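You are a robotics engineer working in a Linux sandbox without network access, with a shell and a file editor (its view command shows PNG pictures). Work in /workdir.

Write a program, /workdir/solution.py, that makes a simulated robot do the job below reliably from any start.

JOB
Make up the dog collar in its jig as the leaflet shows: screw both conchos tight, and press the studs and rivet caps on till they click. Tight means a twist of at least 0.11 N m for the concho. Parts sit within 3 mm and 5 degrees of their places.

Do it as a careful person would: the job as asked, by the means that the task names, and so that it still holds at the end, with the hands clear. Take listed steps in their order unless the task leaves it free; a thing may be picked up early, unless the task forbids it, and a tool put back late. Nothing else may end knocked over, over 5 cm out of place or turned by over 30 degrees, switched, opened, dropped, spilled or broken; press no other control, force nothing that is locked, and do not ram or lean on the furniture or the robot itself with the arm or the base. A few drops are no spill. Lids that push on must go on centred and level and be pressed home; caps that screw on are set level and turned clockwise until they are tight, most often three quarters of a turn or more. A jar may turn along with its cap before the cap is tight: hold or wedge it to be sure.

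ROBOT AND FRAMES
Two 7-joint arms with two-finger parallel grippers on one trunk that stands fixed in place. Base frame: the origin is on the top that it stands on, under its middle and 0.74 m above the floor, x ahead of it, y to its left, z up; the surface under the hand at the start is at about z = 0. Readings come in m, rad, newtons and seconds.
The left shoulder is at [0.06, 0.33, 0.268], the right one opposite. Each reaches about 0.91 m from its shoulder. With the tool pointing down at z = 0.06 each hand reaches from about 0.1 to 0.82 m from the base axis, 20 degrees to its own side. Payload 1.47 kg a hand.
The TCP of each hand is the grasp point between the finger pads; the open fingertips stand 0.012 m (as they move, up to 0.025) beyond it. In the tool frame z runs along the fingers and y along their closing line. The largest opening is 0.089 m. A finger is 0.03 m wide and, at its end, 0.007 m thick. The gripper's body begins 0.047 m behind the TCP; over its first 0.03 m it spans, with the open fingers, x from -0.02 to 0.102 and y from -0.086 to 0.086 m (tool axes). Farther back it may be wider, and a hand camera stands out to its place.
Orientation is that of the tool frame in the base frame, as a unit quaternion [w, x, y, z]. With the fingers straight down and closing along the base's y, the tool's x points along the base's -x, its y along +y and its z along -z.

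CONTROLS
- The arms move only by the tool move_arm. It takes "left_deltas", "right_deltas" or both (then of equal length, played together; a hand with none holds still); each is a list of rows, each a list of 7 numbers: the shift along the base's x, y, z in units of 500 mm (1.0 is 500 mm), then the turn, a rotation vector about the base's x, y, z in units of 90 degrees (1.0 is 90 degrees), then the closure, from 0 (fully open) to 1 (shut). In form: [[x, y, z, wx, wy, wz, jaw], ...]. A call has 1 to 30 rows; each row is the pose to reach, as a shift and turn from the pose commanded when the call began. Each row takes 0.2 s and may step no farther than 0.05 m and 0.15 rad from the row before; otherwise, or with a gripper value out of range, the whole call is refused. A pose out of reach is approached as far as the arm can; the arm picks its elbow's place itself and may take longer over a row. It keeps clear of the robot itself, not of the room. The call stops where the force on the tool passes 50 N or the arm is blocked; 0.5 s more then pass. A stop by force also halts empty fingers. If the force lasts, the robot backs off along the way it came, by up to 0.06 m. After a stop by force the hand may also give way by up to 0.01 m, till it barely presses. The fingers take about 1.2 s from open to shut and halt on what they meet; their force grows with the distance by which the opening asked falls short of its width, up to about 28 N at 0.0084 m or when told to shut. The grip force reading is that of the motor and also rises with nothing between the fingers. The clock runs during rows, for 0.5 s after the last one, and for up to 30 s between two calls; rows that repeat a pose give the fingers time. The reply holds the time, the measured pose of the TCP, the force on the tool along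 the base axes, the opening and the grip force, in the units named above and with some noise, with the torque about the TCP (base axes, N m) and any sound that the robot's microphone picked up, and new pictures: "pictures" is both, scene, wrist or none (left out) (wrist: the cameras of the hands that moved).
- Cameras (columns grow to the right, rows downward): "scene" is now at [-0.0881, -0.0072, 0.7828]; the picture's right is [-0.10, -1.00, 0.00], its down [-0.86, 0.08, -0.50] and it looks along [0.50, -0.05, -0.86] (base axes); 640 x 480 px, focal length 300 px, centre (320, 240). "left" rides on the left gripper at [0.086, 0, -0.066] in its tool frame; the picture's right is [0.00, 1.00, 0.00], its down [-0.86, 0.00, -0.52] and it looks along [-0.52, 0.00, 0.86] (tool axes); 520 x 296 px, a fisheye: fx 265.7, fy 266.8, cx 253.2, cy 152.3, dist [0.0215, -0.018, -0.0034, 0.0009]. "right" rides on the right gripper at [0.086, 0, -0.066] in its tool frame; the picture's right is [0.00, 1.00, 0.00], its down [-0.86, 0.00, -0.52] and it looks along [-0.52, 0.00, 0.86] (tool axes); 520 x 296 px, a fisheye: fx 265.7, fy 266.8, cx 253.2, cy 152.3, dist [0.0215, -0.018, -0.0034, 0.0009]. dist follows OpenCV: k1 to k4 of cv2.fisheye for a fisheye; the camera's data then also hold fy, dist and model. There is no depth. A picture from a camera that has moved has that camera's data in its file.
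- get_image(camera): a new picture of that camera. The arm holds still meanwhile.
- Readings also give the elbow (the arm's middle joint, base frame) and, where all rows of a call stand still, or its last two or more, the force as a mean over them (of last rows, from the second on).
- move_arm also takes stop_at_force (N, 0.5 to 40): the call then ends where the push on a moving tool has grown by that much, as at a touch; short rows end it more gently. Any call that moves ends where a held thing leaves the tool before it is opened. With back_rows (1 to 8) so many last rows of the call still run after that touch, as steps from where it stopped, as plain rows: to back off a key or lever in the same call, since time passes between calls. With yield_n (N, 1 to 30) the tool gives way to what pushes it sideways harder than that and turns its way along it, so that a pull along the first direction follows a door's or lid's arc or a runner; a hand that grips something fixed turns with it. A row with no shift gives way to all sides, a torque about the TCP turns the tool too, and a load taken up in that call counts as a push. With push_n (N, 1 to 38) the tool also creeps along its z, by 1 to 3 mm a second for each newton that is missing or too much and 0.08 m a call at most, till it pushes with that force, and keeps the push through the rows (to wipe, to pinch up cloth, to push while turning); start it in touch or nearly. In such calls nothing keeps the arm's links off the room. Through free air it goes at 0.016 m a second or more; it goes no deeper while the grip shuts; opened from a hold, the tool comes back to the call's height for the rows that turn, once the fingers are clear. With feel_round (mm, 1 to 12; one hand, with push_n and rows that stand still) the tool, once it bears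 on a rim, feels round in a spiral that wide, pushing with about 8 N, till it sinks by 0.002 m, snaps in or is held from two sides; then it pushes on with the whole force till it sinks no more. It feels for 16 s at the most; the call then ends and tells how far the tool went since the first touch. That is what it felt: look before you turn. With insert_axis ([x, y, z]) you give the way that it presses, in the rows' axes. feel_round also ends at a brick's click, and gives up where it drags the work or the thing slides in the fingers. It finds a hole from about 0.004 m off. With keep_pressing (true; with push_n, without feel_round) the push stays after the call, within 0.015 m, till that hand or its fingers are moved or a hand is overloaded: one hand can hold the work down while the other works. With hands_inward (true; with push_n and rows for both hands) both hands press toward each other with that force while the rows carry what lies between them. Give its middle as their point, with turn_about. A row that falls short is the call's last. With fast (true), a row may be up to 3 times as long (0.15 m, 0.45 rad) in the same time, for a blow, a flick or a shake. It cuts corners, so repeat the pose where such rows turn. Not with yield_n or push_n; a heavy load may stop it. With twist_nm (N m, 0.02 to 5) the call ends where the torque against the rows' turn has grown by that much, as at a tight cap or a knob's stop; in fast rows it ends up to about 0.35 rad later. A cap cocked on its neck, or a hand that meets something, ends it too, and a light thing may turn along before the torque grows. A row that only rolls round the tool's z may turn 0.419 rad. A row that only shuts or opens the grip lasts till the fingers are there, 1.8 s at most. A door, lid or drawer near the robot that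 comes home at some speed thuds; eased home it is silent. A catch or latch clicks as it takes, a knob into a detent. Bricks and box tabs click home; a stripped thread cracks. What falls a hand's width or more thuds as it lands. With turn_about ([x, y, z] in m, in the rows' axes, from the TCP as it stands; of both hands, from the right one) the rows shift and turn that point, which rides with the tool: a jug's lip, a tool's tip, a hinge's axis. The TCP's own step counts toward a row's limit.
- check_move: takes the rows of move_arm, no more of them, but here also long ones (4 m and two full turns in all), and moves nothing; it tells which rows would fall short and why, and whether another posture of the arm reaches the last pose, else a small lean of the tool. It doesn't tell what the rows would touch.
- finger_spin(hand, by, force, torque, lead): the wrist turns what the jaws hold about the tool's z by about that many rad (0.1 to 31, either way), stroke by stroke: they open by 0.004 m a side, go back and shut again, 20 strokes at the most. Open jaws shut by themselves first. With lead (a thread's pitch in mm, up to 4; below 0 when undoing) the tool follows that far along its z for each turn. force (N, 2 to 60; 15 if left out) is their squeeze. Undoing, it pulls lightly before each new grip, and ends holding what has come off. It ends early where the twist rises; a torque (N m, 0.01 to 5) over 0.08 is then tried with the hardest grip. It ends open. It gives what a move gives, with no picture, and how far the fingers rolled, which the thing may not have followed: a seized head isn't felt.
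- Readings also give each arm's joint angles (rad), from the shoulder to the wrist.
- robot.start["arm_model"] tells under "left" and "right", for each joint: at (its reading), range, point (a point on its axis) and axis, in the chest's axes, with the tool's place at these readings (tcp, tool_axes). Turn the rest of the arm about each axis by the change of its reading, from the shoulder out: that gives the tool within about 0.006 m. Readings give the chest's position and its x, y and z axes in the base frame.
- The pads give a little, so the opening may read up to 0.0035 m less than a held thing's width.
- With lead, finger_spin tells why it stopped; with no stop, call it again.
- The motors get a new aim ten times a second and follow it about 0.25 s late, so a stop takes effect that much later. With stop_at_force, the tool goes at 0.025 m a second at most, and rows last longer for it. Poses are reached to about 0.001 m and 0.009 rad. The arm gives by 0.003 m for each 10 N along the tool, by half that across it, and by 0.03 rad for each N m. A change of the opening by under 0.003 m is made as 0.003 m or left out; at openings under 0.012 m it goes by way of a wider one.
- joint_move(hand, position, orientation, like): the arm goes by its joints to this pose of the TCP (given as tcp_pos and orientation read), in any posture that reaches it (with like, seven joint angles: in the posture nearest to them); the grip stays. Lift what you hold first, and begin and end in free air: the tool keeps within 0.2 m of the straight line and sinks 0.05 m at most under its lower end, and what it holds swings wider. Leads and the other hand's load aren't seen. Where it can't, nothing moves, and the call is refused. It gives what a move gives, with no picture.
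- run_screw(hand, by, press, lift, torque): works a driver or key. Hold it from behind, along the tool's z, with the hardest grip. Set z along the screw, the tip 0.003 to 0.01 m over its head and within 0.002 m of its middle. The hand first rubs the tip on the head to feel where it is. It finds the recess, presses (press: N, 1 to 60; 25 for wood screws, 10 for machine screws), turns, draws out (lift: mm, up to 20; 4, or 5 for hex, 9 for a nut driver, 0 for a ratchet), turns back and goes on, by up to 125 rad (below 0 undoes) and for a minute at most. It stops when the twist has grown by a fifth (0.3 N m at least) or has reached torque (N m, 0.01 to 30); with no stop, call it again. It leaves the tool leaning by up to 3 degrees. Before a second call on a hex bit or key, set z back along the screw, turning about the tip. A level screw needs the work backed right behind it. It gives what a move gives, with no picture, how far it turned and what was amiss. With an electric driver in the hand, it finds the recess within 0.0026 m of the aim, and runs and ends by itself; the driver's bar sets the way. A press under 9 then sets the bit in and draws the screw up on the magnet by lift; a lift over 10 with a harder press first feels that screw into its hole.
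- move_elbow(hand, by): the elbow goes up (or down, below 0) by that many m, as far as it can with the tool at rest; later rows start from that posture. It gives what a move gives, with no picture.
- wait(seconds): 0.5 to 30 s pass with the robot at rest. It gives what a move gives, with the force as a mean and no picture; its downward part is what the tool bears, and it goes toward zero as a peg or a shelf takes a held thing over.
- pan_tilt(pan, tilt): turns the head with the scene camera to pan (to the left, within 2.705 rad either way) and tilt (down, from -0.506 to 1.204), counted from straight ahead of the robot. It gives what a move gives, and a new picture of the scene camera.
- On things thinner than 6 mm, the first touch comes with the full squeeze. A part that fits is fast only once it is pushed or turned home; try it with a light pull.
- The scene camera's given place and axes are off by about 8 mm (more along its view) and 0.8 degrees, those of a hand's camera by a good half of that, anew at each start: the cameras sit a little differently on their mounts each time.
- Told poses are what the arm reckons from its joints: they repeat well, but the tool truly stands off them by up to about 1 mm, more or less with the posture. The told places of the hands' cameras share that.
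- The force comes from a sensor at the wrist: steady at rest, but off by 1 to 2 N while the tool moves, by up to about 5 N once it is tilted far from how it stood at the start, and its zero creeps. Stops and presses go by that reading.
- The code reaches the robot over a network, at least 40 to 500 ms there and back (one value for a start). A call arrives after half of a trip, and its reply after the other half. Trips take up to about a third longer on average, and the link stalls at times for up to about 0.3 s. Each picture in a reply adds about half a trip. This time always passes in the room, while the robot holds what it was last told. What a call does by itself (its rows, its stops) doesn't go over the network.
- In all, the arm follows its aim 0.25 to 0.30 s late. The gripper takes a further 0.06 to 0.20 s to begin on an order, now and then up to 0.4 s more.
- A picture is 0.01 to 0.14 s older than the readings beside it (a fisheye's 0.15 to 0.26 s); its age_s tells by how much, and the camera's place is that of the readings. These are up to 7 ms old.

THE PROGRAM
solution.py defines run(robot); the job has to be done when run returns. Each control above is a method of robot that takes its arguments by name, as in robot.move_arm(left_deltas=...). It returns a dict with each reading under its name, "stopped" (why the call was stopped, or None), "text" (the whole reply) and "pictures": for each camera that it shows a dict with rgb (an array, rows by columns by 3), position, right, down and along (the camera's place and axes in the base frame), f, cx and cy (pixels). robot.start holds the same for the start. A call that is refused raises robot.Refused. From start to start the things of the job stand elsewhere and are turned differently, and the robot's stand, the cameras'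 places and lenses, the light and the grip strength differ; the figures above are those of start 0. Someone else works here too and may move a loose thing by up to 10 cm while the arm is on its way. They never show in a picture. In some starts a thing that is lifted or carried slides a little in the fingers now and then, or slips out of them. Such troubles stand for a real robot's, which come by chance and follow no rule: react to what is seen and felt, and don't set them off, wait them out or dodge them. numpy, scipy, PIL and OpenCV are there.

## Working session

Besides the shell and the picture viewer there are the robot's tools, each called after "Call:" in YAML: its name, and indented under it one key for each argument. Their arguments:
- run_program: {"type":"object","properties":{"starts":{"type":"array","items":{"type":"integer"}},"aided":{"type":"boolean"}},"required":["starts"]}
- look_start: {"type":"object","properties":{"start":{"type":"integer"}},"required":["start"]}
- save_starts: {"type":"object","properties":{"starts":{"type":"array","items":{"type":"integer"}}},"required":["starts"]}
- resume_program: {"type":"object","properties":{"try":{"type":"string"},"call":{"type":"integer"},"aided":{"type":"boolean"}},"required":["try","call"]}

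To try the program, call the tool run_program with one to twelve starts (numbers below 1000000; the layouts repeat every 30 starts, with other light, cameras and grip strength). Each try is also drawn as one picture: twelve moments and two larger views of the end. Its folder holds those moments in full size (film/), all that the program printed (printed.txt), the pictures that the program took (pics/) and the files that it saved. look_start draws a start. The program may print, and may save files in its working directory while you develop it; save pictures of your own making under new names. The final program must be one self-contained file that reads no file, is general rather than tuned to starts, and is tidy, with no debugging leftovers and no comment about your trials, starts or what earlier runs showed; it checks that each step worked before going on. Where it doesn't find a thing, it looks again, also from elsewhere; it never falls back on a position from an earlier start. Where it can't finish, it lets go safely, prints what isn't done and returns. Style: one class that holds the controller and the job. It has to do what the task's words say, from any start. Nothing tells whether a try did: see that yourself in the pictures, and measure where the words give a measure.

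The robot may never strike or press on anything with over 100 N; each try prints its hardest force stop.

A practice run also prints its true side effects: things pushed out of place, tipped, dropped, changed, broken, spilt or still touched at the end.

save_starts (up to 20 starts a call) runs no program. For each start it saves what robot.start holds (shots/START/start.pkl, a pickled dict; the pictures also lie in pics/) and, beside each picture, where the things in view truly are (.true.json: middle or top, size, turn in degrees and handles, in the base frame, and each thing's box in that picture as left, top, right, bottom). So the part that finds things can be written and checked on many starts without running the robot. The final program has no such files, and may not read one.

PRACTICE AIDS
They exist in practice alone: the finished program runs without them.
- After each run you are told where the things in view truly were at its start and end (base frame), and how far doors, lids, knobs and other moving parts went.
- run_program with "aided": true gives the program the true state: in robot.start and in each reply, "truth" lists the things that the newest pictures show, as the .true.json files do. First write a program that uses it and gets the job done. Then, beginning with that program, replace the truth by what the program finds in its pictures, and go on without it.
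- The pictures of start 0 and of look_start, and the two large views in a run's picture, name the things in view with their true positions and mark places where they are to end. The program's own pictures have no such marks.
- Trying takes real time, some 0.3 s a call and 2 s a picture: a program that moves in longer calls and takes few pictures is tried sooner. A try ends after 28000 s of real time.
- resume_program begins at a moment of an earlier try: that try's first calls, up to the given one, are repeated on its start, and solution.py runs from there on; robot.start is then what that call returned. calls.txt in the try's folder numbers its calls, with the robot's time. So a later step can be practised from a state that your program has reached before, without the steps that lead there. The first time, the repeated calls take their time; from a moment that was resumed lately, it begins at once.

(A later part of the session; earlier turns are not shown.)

View /workdir/view/a.png

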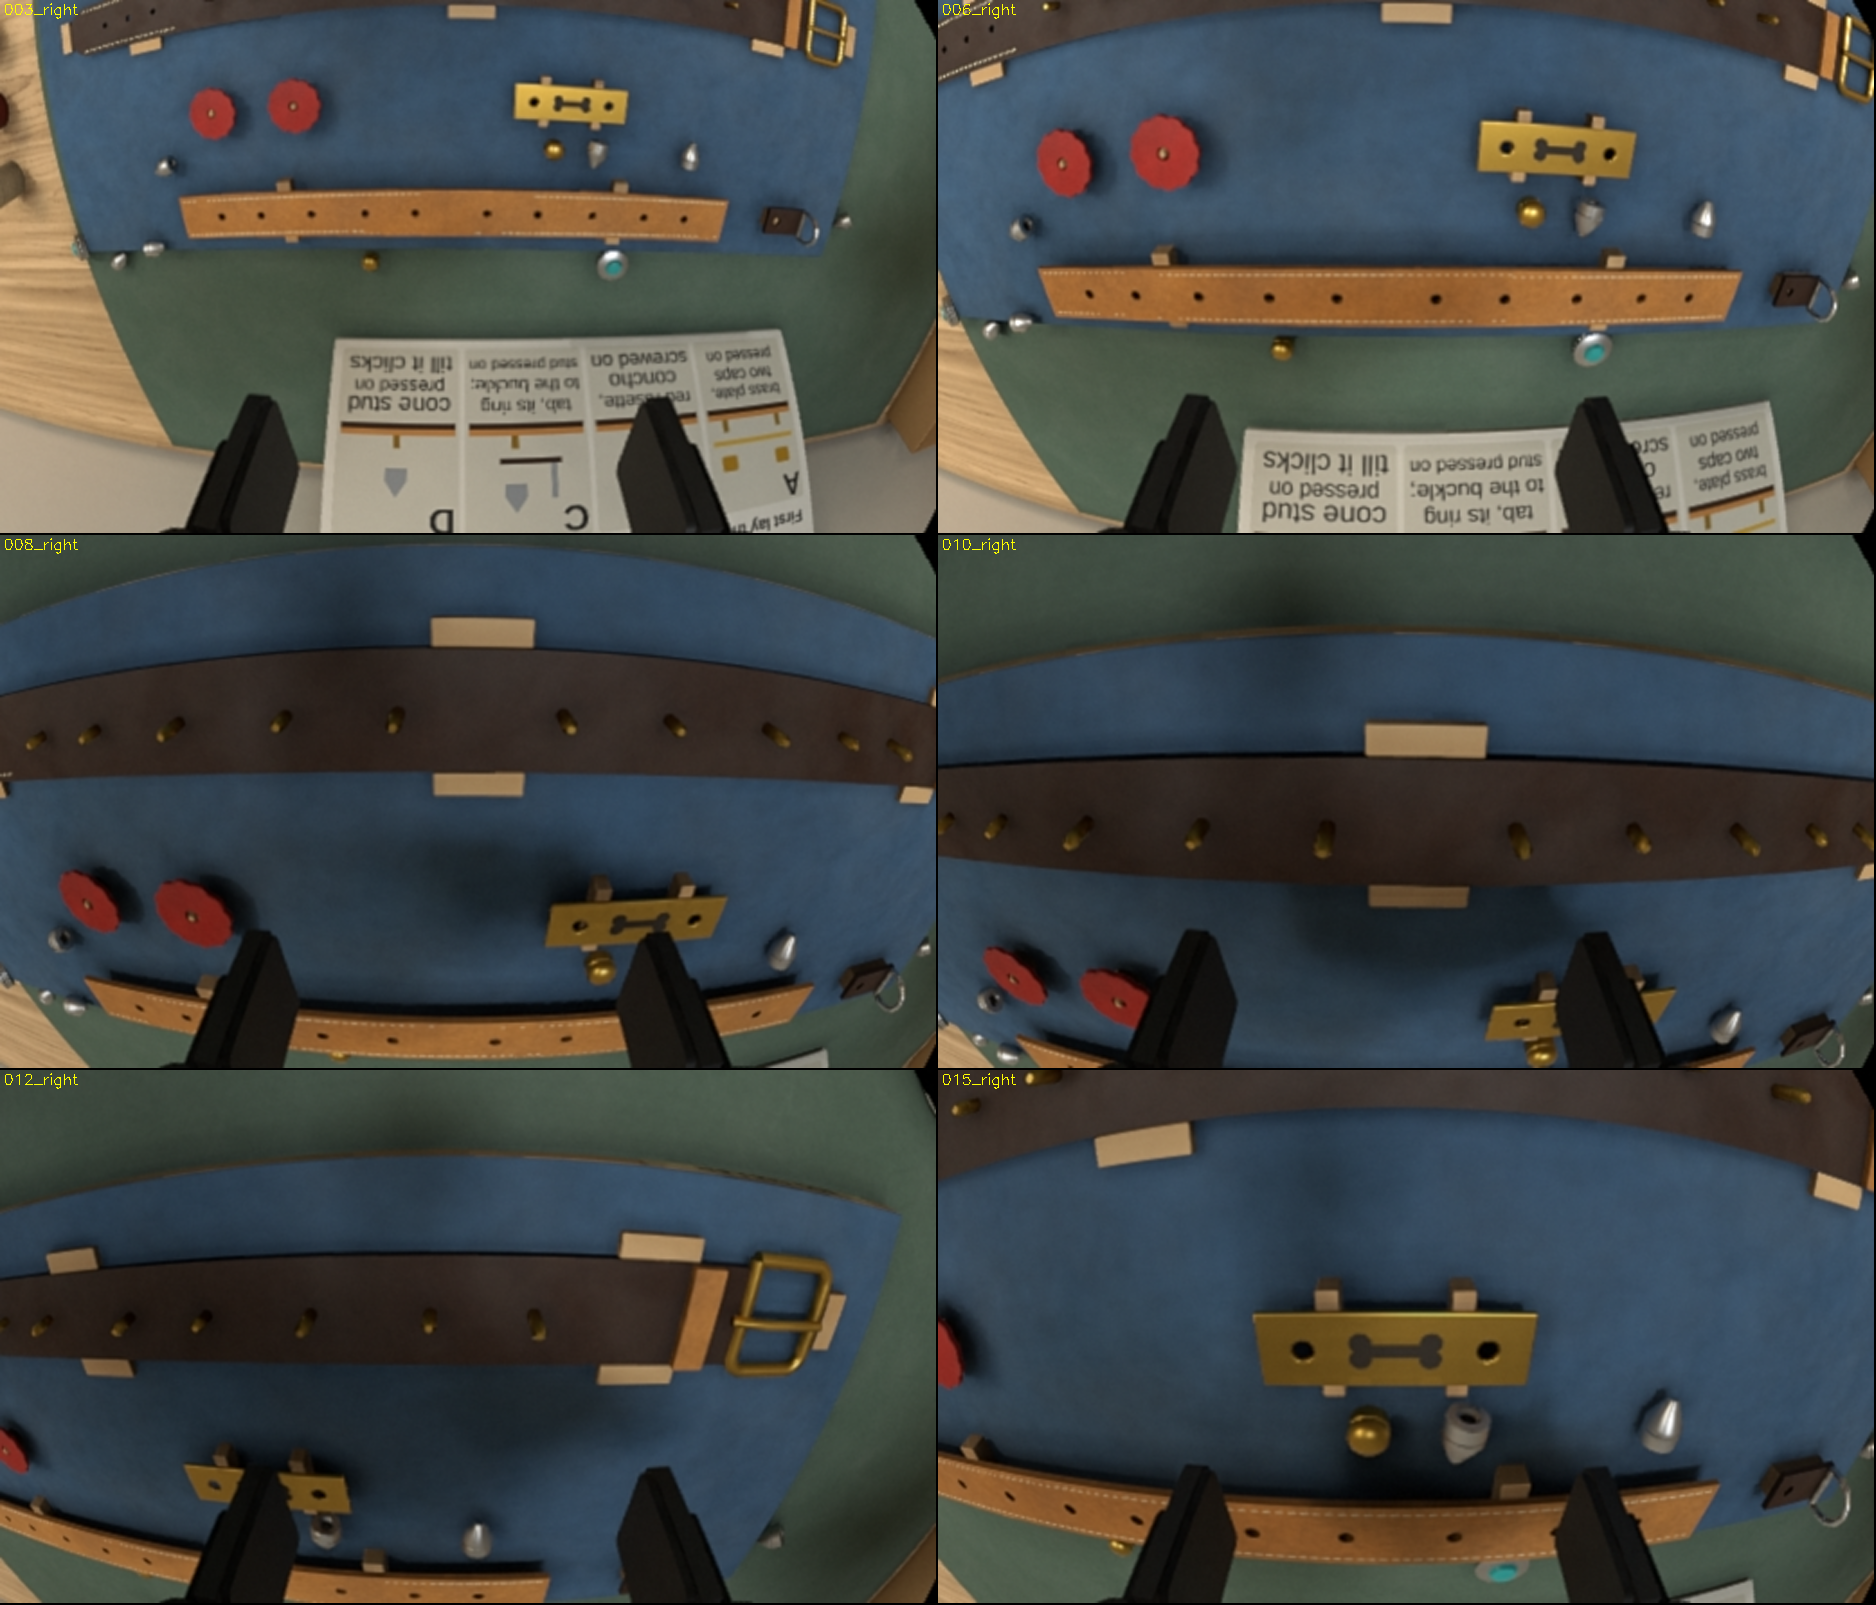

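View /workdir/view/b.png

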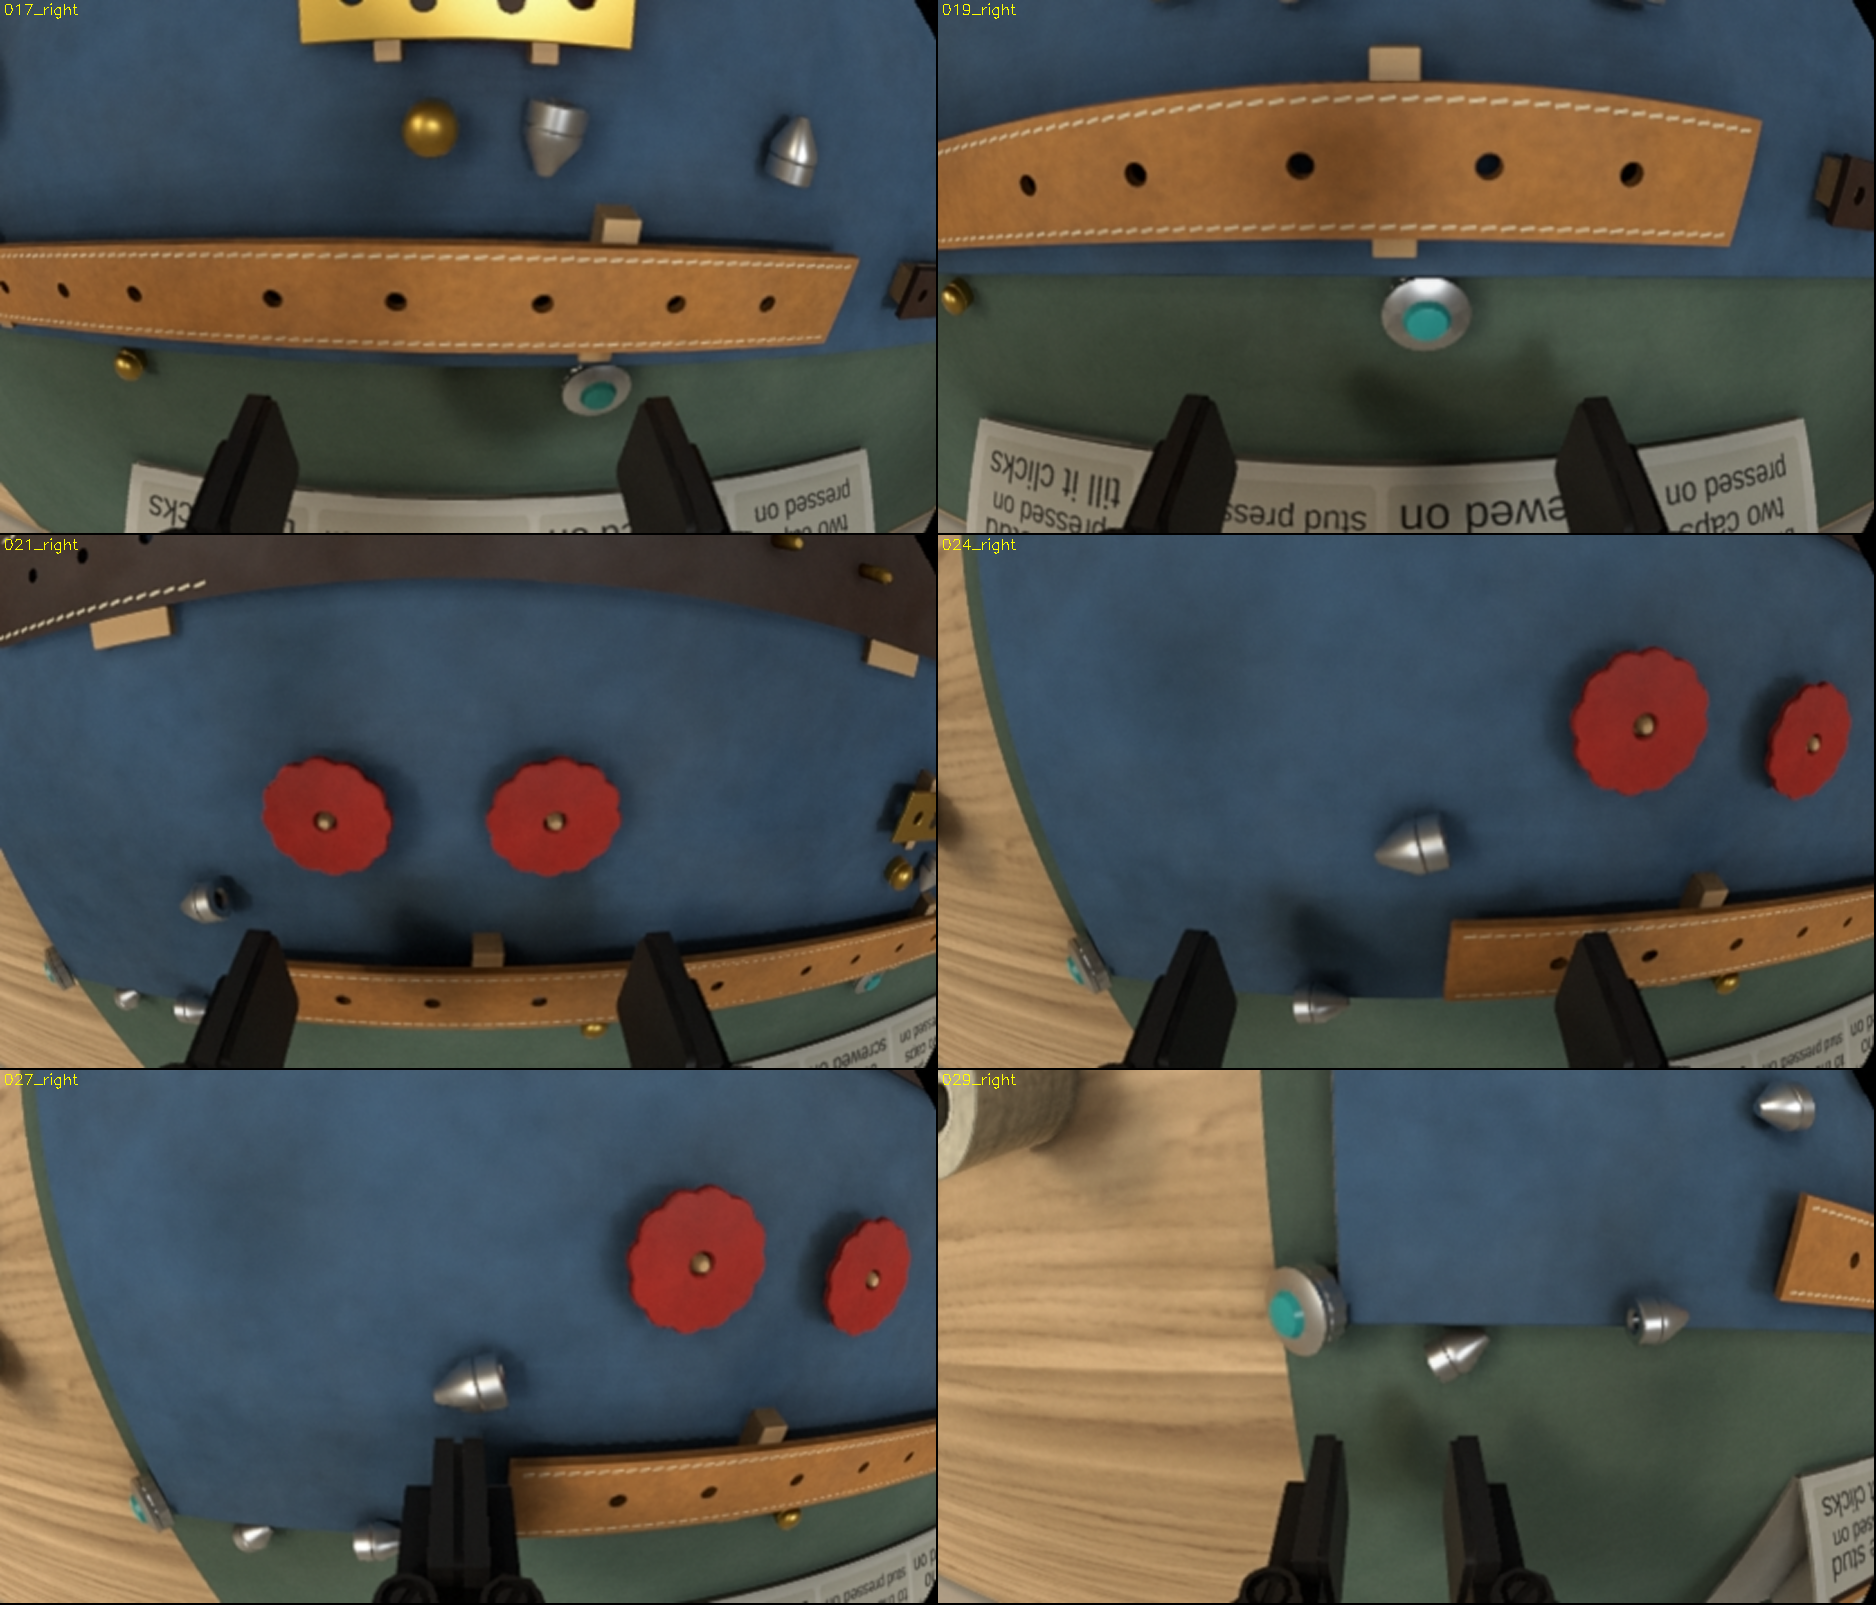

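View /workdir/view/c.png

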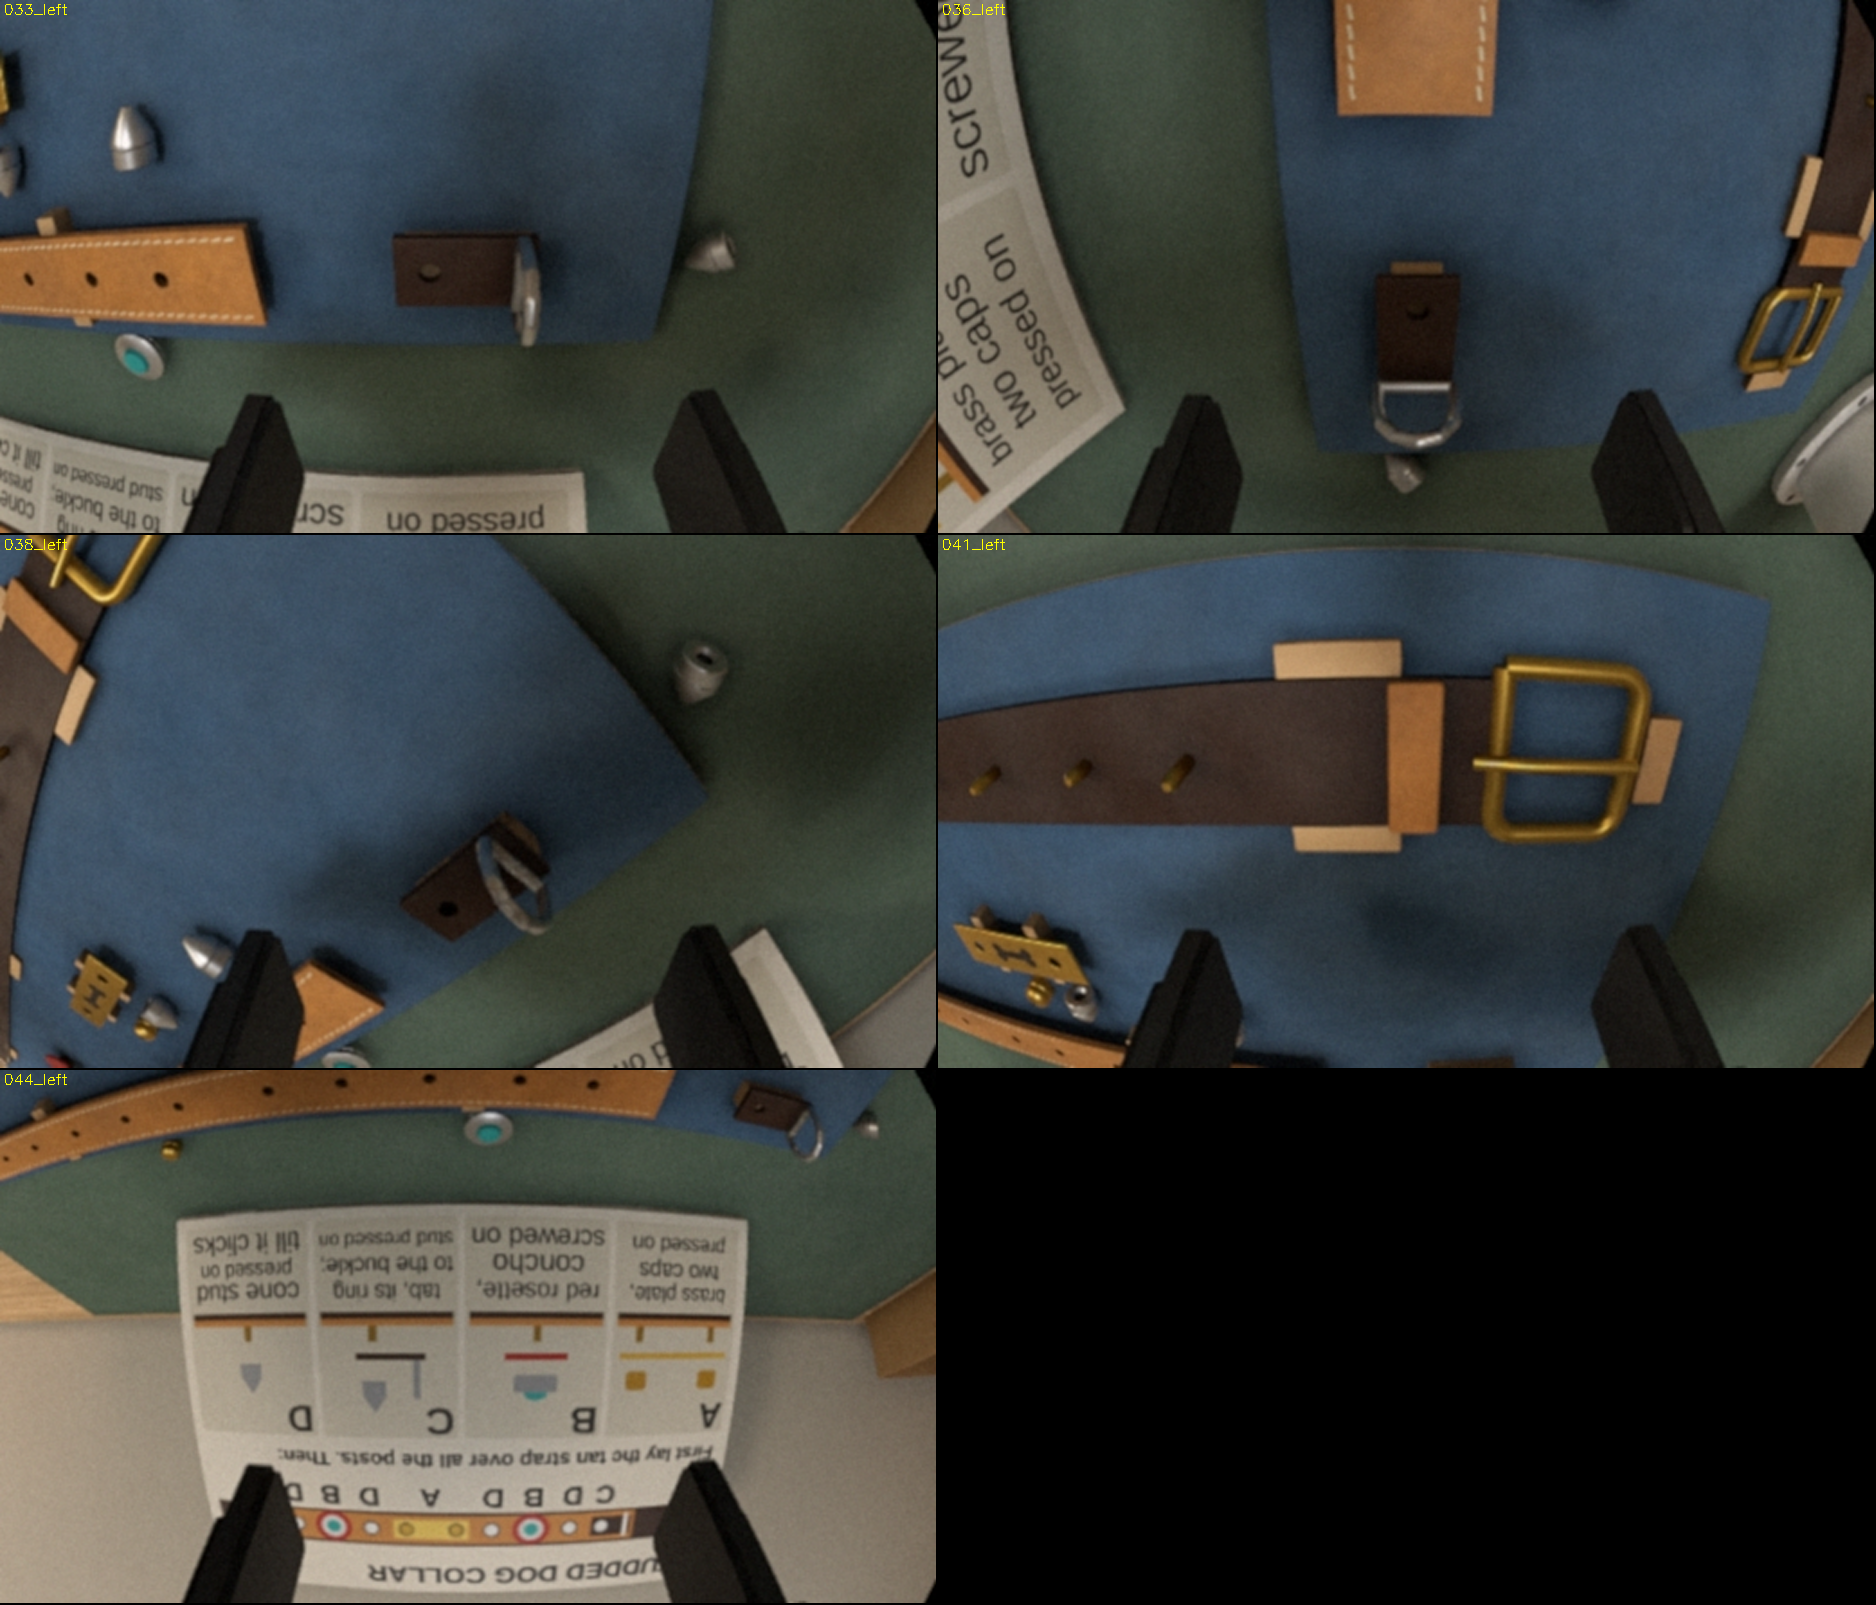

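```bash
cd /workdir && python3 -c "
import pickle,numpy as np
from scipy.spatial.transform import Rotation as Rot
np.set_printoptions(precision=4,suppress=True,linewidth=200)
L=pickle.load(open('runs/004_start0/log.pkl','rb'))
for tag,c,o,p in L:
    q=o[c+'_orientation'];R=Rot.from_quat([q[1],q[2],q[3],q[0]]).as_matrix()
    P=p['pictures'][c]
    print(tag,c,R.T@(P['position']-np.array(o[c+'_tcp_pos'])),R.T@P['right'],R.T@P['along'],P['age_s'])
print({k:v for k,v in L[2][3].items() if k!='pictures'})
print(L[2][2].keys())
"
python3 - <<'EOF'
import json,pickle,numpy as np
for s in range(30):
    th={}
    for c in ['scene','left','right']:
        d=json.load(open(f'/workdir/shots/{s}/pics/000_{c}.true.json'))
        for t in d['things']: th[(t['name'],tuple(t['centre']))]=t
    T=list(th.values())
    st=[t for t in T if t['name']=='tan face strap'][0]
    lf=[t for t in T if t['name']=='collar leaflet']
    sm=[t for t in T if t['name'] in('concho','cone stud','rivet cap')]
    o=pickle.load(open(f'/workdir/shots/{s}/start.pkl','rb'))
    p=o['pictures']['left']
    print(s,st['centre'][:2],st['yaw'],(lf[0]['centre'][:2],lf[0]['yaw']) if lf else None,len(sm),[(t['name'][:5],t['tilt']) for t in sm if t['tilt'] not in (0,90)],[t['name'] for t in T if t['name'] not in ('concho','cone stud','rivet cap','tan face strap','collar leaflet','red rosette','lead ring tab','brass collar plate')],p['f'],p['cx'],p['cy'],p['rgb'].shape[:2], 'maxx',max(t['centre'][0] for t in sm))
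    if s==4: print([t for t in T if t['name']=='collar board'])
EOF
```

```text
high right [ 0.0872 -0.0009 -0.0669] [ 0.0006  1.     -0.0024] [-0.5163  0.0025  0.8564] 0.185
mid right [ 0.0874 -0.0007 -0.0668] [ 0.0011  1.     -0.0018] [-0.5186  0.0021  0.855 ] 0.188
posts right [ 0.0872 -0.0007 -0.0669] [-0.0006  1.     -0.0024] [-0.5162  0.0018  0.8565] 0.187
posts right [ 0.0879 -0.0011 -0.0673] [ 0.0002  1.     -0.0021] [-0.5164  0.0018  0.8564] 0.177
posts right [ 0.0862 -0.0012 -0.0674] [-0.0006  1.     -0.0014] [-0.5155  0.0008  0.8569] 0.172
plate right [ 0.0862 -0.0014 -0.0671] [-0.0013  1.     -0.0005] [-0.5181 -0.0003  0.8552] 0.194
strap right [ 0.0869 -0.0002 -0.0672] [-0.0013  1.     -0.0001] [-0.5181 -0.0006  0.8552] 0.17
concho right [ 0.0876 -0.0012 -0.067 ] [ 0.0003  1.     -0.0013] [-0.5171  0.0013  0.8559] 0.193
rosette right [ 0.0867 -0.0017 -0.0668] [0.0032 1.     0.0008] [-0.5161  0.001   0.8566] 0.166
stud right [ 0.0868 -0.0006 -0.0672] [-0.0003  1.      0.0006] [-0.5176 -0.0007  0.8556] 0.172
stud right [ 0.0871 -0.0006 -0.0672] [ 0.0008  1.     -0.0005] [-0.5169  0.0008  0.856 ] 0.181
concho2 right [ 0.0871 -0.001  -0.0672] [0.002  1.     0.0028] [-0.5172 -0.0014  0.8559] 0.17
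tab left [ 0.0871 -0.0002 -0.0663] [-0.0014  1.      0.002 ] [-0.519  -0.0024  0.8548] 0.166
tab left [ 0.0866  0.0001 -0.0666] [-0.0005  1.     -0.0004] [-0.5169  0.      0.8562] 0.156
tab left [ 0.0866 -0.0003 -0.0671] [0.0006 1.     0.0005] [-0.5168 -0.0001  0.8562] 0.169
buckle left [ 0.0867 -0.0004 -0.0666] [-0.0001  1.     -0.0001] [-0.5175 -0.      0.8557] 0.166
leaflet left [ 0.0865 -0.0004 -0.0665] [-0.0006  1.     -0.0021] [-0.5159  0.0015  0.8567] 0.184
{'stopped': None, 'text': 'taken', 'taken': '', 'truth': [{'name': 'tan face strap', 'centre': [0.363, -0.055, 0.024], 'size': [0.4, 0.033, 0.004], 'yaw': -90.0, 'tilt': 0, 'foot_top_z': [0.022, 0.026]}, {'name': 'brass collar plate', 'centre': [0.288, 0.02, 0.022], 'size': [0.072, 0.022, 0.002], 'yaw': -90.0, 'tilt': 0, 'foot_top_z': [0.021, 0.023]}, {'name': 'red rosette', 'centre': [0.288, -0.155, 0.023], 'size': [0.036, 0.036, 0.003], 'yaw': -90.0, 'tilt': 0, 'foot_top_z': [0.021, 0.024]}, {'name': 'red rosette', 'centre': [0.288, -0.215, 0.023], 'size': [0.036, 0.036, 0.003], 'yaw': -90.0, 'tilt': 0, 'foot_top_z': [0.021, 0.024]}, {'name': 'lead ring tab', 'centre': [0.361, 0.207, 0.036], 'size': [0.04, 0.028, 0.03], 'yaw': -90.0, 'tilt': 0, 'foot_top_z': [0.021, 0.051]}, {'name': 'rivet cap', 'centre': [0.412, -0.116, 0.006], 'size': [0.013, 0.013, 0.012], 'yaw': 85.0, 'tilt': 0, 'foot_top_z': [0.0, 0.012]}, {'name': 'rivet cap', 'centre': [0.32, 0.012, 0.018], 'size': [0.013, 0.013, 0.012], 'yaw': 167.0, 'tilt': 0, 'foot_top_z': [0.012, 0.024]}, {'name': 'concho', 'centre': [0.412, 0.069, 0.007], 'size': [0.025, 0.025, 0.014], 'yaw': -167.0, 'tilt': 0, 'foot_top_z': [0.0, 0.014]}, {'name': 'concho', 'centre': [0.393, -0.396, 0.013], 'size': [0.025, 0.025, 0.014], 'yaw': 108.0, 'tilt': 38, 'foot_top_z': [-0.003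, 0.028]}, {'name': 'cone stud', 'centre': [0.365, 0.292, 0.006], 'size': [0.014, 0.014, 0.018], 'yaw': 19.0, 'tilt': 119, 'foot_top_z': [-0.007, 0.019]}, {'name': 'cone stud', 'centre': [0.321, 0.04, 0.019], 'size': [0.014, 0.014, 0.018], 'yaw': -9.0, 'tilt': 90, 'foot_top_z': [0.012, 0.026]}, {'name': 'cone stud', 'centre': [0.317, 0.109, 0.019], 'size': [0.014, 0.014, 0.018], 'yaw': 178.0, 'tilt': 90, 'foot_top_z': [0.012, 0.026]}, {'name': 'cone stud', 'centre': [0.408, -0.35, 0.007], 'size': [0.014, 0.014, 0.018], 'yaw': 123.0, 'tilt': 90, 'foot_top_z': [0.0, 0.014]}, {'name': 'cone stud', 'centre': [0.391, -0.294, 0.019], 'size': [0.014, 0.014, 0.018], 'yaw': 97.0, 'tilt': 90, 'foot_top_z': [0.012, 0.026]}, {'name': 'cone stud', 'centre': [0.325, -0.267, 0.019], 'size': [0.014, 0.014, 0.018], 'yaw': -73.0, 'tilt': 90, 'foot_top_z': [0.012, 0.026]}, {'name': 'collar board', 'centre': [0.28, -0.055, 0.013], 'size': [0.66, 0.235, 0.025], 'yaw': -90.0, 'tilt': 0, 'foot_top_z': [0.0, 0.025]}]}
dict_keys(['stopped', 'text', 'time', 'left_tcp_pos', 'left_orientation', 'left_wrist_force', 'left_torque', 'left_width', 'left_gripper_force', 'left_joint angles', 'left_elbow', 'right_tcp_pos', 'right_orientation', 'right_wrist_force', 'right_torque', 'right_width', 'right_gripper_force', 'right_joint angles', 'right_elbow', "right joints allow a turn about the tool's z of", 'chest position', 'chest axes', 'head pan, tilt', 'truth', 'pictures'])
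0 [0.363, -0.055] -90.0 ([0.565, 0.056], -89.0) 10 [('conch', 38), ('cone ', 119)] [] 265.7 253.2 152.3 (296, 520) maxx 0.412
1 [0.363, -0.055] -90.0 ([0.583, -0.07], -92.0) 10 [('cone ', 92)] [] 265.7 253.2 152.3 (296, 520) maxx 0.441
2 [0.363, -0.055] -90.0 ([0.572, 0.034], -89.0) 10 [('conch', 33), ('cone ', 118)] [] 265.7 253.2 152.3 (296, 520) maxx 0.429
3 [0.363, -0.055] -90.0 ([0.55, -0.109], -90.0) 10 [] [] 265.7 253.2 152.3 (296, 520) maxx 0.461
4 [0.413, -0.005] -90.0 None 10 [('conch', 37), ('cone ', 118)] ['collar board'] 265.7 253.2 152.3 (296, 520) maxx 0.503
[{'name': 'collar board', 'centre': [0.33, -0.005, 0.013], 'size': [0.66, 0.235, 0.025], 'yaw': -90.0, 'tilt': 0, 'foot_top_z': [0.0, 0.025], 'box': [99, -24, 507, 123]}]
5 [0.413, -0.005] -90.0 ([0.59, -0.012], -91.0) 10 [] [] 265.7 253.2 152.3 (296, 520) maxx 0.474
6 [0.413, -0.005] -90.0 ([0.632, -0.052], -92.0) 10 [('cone ', 119)] [] 265.7 253.2 152.3 (296, 520) maxx 0.488
7 [0.363, -0.105] -90.0 ([0.586, -0.009], -89.0) 10 [] [] 265.7 253.2 152.3 (296, 520) maxx 0.46
8 [0.413, -0.005] -90.0 None 10 [('cone ', 92), ('cone ', 119)] ['collar board'] 265.7 253.2 152.3 (296, 520) maxx 0.49
9 [0.363, -0.005] -90.0 ([0.559, -0.005], -90.0) 10 [] [] 265.7 253.2 152.3 (296, 520) maxx 0.451
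10 [0.413, -0.105] -90.0 ([0.609, -0.136], -87.0) 10 [('cone ', 118)] [] 265.7 253.2 152.3 (296, 520) maxx 0.491
11 [0.413, -0.105] -90.0 ([0.637, -0.036], -90.0) 10 [('cone ', 118)] [] 265.7 253.2 152.3 (296, 520) maxx 0.485
12 [0.413, -0.105] -90.0 None 10 [('rivet', 88)] ['cream sewing spool'] 265.7 253.2 152.3 (296, 520) maxx 0.507
13 [0.363, -0.105] -90.0 ([0.579, -0.038], -93.0) 10 [] [] 265.7 253.2 152.3 (296, 520) maxx 0.439
14 [0.413, -0.005] -90.0 ([0.603, -0.029], -93.0) 10 [] [] 265.7 253.2 152.3 (296, 520) maxx 0.482
15 [0.363, -0.055] -90.0 ([0.564, -0.091], -93.0) 10 [] [] 265.7 253.2 152.3 (296, 520) maxx 0.449
16 [0.413, -0.005] -90.0 ([0.624, -0.054], -94.0) 10 [('cone ', 154)] [] 265.7 253.2 152.3 (296, 520) maxx 0.501
17 [0.413, -0.005] -90.0 ([0.6, -0.05], -88.0) 10 [('conch', 32), ('cone ', 118)] [] 265.7 253.2 152.3 (296, 520) maxx 0.503
18 [0.363, -0.055] -90.0 ([0.556, -0.001], -90.0) 10 [] [] 265.7 253.2 152.3 (296, 520) maxx 0.439
19 [0.363, 0.045] -90.0 ([0.57, 0.047], -89.0) 10 [('cone ', 119)] [] 265.7 253.2 152.3 (296, 520) maxx 0.442
20 [0.363, -0.055] -90.0 ([0.553, -0.134], -85.0) 10 [] [] 265.7 253.2 152.3 (296, 520) maxx 0.414
21 [0.363, -0.105] -90.0 ([0.561, -0.137], -96.0) 10 [('conch', 36)] [] 265.7 253.2 152.3 (296, 520) maxx 0.421
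22 [0.363, -0.105] -90.0 ([0.561, 0.005], -96.0) 10 [] [] 265.7 253.2 152.3 (296, 520) maxx 0.434
23 [0.363, -0.055] -90.0 ([0.565, -0.012], -89.0) 10 [('cone ', 101), ('cone ', 119)] [] 265.7 253.2 152.3 (296, 520) maxx 0.443
24 [0.413, -0.005] -90.0 None 10 [] ['collar board'] 265.7 253.2 152.3 (296, 520) maxx 0.499
25 [0.363, -0.055] -90.0 ([0.577, -0.132], -88.0) 10 [] [] 265.7 253.2 152.3 (296, 520) maxx 0.424
26 [0.363, -0.055] -90.0 ([0.559, 0.003], -93.0) 10 [] [] 265.7 253.2 152.3 (296, 520) maxx 0.439
27 [0.413, -0.005] -90.0 None 10 [('rivet', 88), ('conch', 164)] ['collar board'] 265.7 253.2 152.3 (296, 520) maxx 0.502
28 [0.413, -0.105] -90.0 ([0.612, -0.111], -88.0) 10 [('conch', 164)] [] 265.7 253.2 152.3 (296, 520) maxx 0.493
29 [0.413, -0.005] -90.0 None 10 [('conch', 32), ('conch', 164), ('cone ', 118), ('cone ', 119)] ['collar board'] 265.7 253.2 152.3 (296, 520) maxx 0.504
```

```bash
cd /workdir && cat > solution.py <<'EOF'
import numpy as np, pickle, os, sys, time
from scipy.spatial.transform import Rotation as Rot
np.set_printoptions(precision=4,suppress=True,linewidth=200)
def quat2R(q): return Rot.from_quat([q[1],q[2],q[3],q[0]]).as_matrix()
DOWN=np.diag([-1.,1,-1])
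def Rz(a): return Rot.from_rotvec([0,0,a]).as_matrix()
def Ry(a): return Rot.from_rotvec([0,a,0]).as_matrix()
def Rx(a): return Rot.from_rotvec([a,0,0]).as_matrix()
class X:
    def __init__(s,r):
        s.r=r; s.o=r.start; s.jaw={'left':0,'right':0}; s.log=[]
        s.cmd={h:s.pose(h) for h in s.jaw}
    def pose(s,h): return np.array(s.o[h+'_tcp_pos']), quat2R(s.o[h+'_orientation'])
    def go(s,h,p,R=None,jaw=None,hold=0,step=0.04,**kw):
        p0,R0=s.cmd[h]
        if R is None: R=R0
        if jaw is not None: s.jaw[h]=jaw
        d=np.array(p)-p0; w=Rot.from_matrix(R@R0.T).as_rotvec()
        n=int(max(1,np.ceil(np.linalg.norm(d)/step),np.ceil(np.linalg.norm(w)/0.14)))
        rows=[list(d*(i+1)/n/0.5)+list(w*(i+1)/n/(np.pi/2))+[s.jaw[h]] for i in range(n)]
        rows+=[rows[-1]]*hold
        t=time.time()
        s.o=s.r.move_arm(**{h+'_deltas':rows},**kw)
        s.cmd[h]=(np.array(p,float),R)
        p1,R1=s.pose(h)
        print('go',h,np.round(p,4),'err',np.round((p1-p)*1000,2),np.round(Rot.from_matrix(R1@R.T).as_rotvec(),4),'t',s.o['time'],s.o['stopped'],'real',round(time.time()-t,2),s.o[h+'_width'],s.o[h+'_joint angles'])
    def pic(s,c,tag):
        o=s.r.get_image(camera=c)
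        s.log.append((tag,c,dict(s.o,pictures=None),o))
def run(robot):
    x=X(robot)
    t0=time.time()
    c=np.array([t['centre'] for t in robot.start['truth'] if t['name']=='tan face strap'][0])+[-0.083,0,0]; c[2]=0
    x.go('left',[0.25,0.4,0.28],DOWN)
    h='right'
    x.go(h,c+[0,0,0.1],DOWN)
    if abs(c[1]+0.055)<0.01:
        for i in range(3): x.go(h,c+[0,0,0.1])
        x.go(h,c+[0,0,0.1],hold=5)
        for i in range(6): x.go(h,c+[0.0002*(i+1),0,0.1])
        for i in range(6): x.go(h,c+[0.0012,0.0002*(i+1),0.1])
        for i in range(6): x.go(h,c+[0.0012,0.0012,0.1-0.002*(i+1)])
        for i in range(3):
            x.go(h,c+[0,0,0.1]); x.go(h,c+[0,0,0.07]);x.go(h,c+[0,0,0.06],step=0.001)
        for j in [0.2,0.4,0.6,0.7,0.8,0.85,0.9,0.95,1,0.8,0.5]:
            x.go(h,c+[0,0,0.06],jaw=j); x.pic(h,'jaw')
        x.jaw[h]=0
    for h in ['right','left']:
        sg=1 if h=='left' else -1
        for yaw,tilt,roll,off in [(0,0,0,[0.03,0,0.2]),(0,0,0,[0.0,0,0.12]),(0,0,0,[0.08,0,0.08]),(0,0,0,[-0.04,0,0.07]),(0,0,0,[-0.04,0.12,0.07]),(0,0,0,[-0.04,-0.12,0.07]),(0,0,0,[0.06,-0.16,0.08]),(0,0,0,[0.06,0.2,0.08]),(0.7,0,0,[0.03,0.03,0.12]),(1.4,0,0,[0.0,0.05,0.12]),(-0.7,0,0,[0.03,-0.03,0.12]),(-1.4,0,0,[0.0,-0.05,0.12]),(0,0.45,0,[0.03,0,0.12]),(0,0,0.45,[0.03,0,0.12]),(0,0,-0.45,[0.03,0,0.12]),(0,-0.3,0,[0.0,0,0.12])]:
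            x.go(h,c+off,Rz(yaw)@Ry(tilt)@Rx(roll)@DOWN,hold=1); x.pic(h,'cal')
        x.go(h,[0.25,0.4*sg,0.28],DOWN)
    print(t0,time.time())
    pickle.dump(x.log,open('log.pkl','wb'))
EOF
```

```text
(no output)
```

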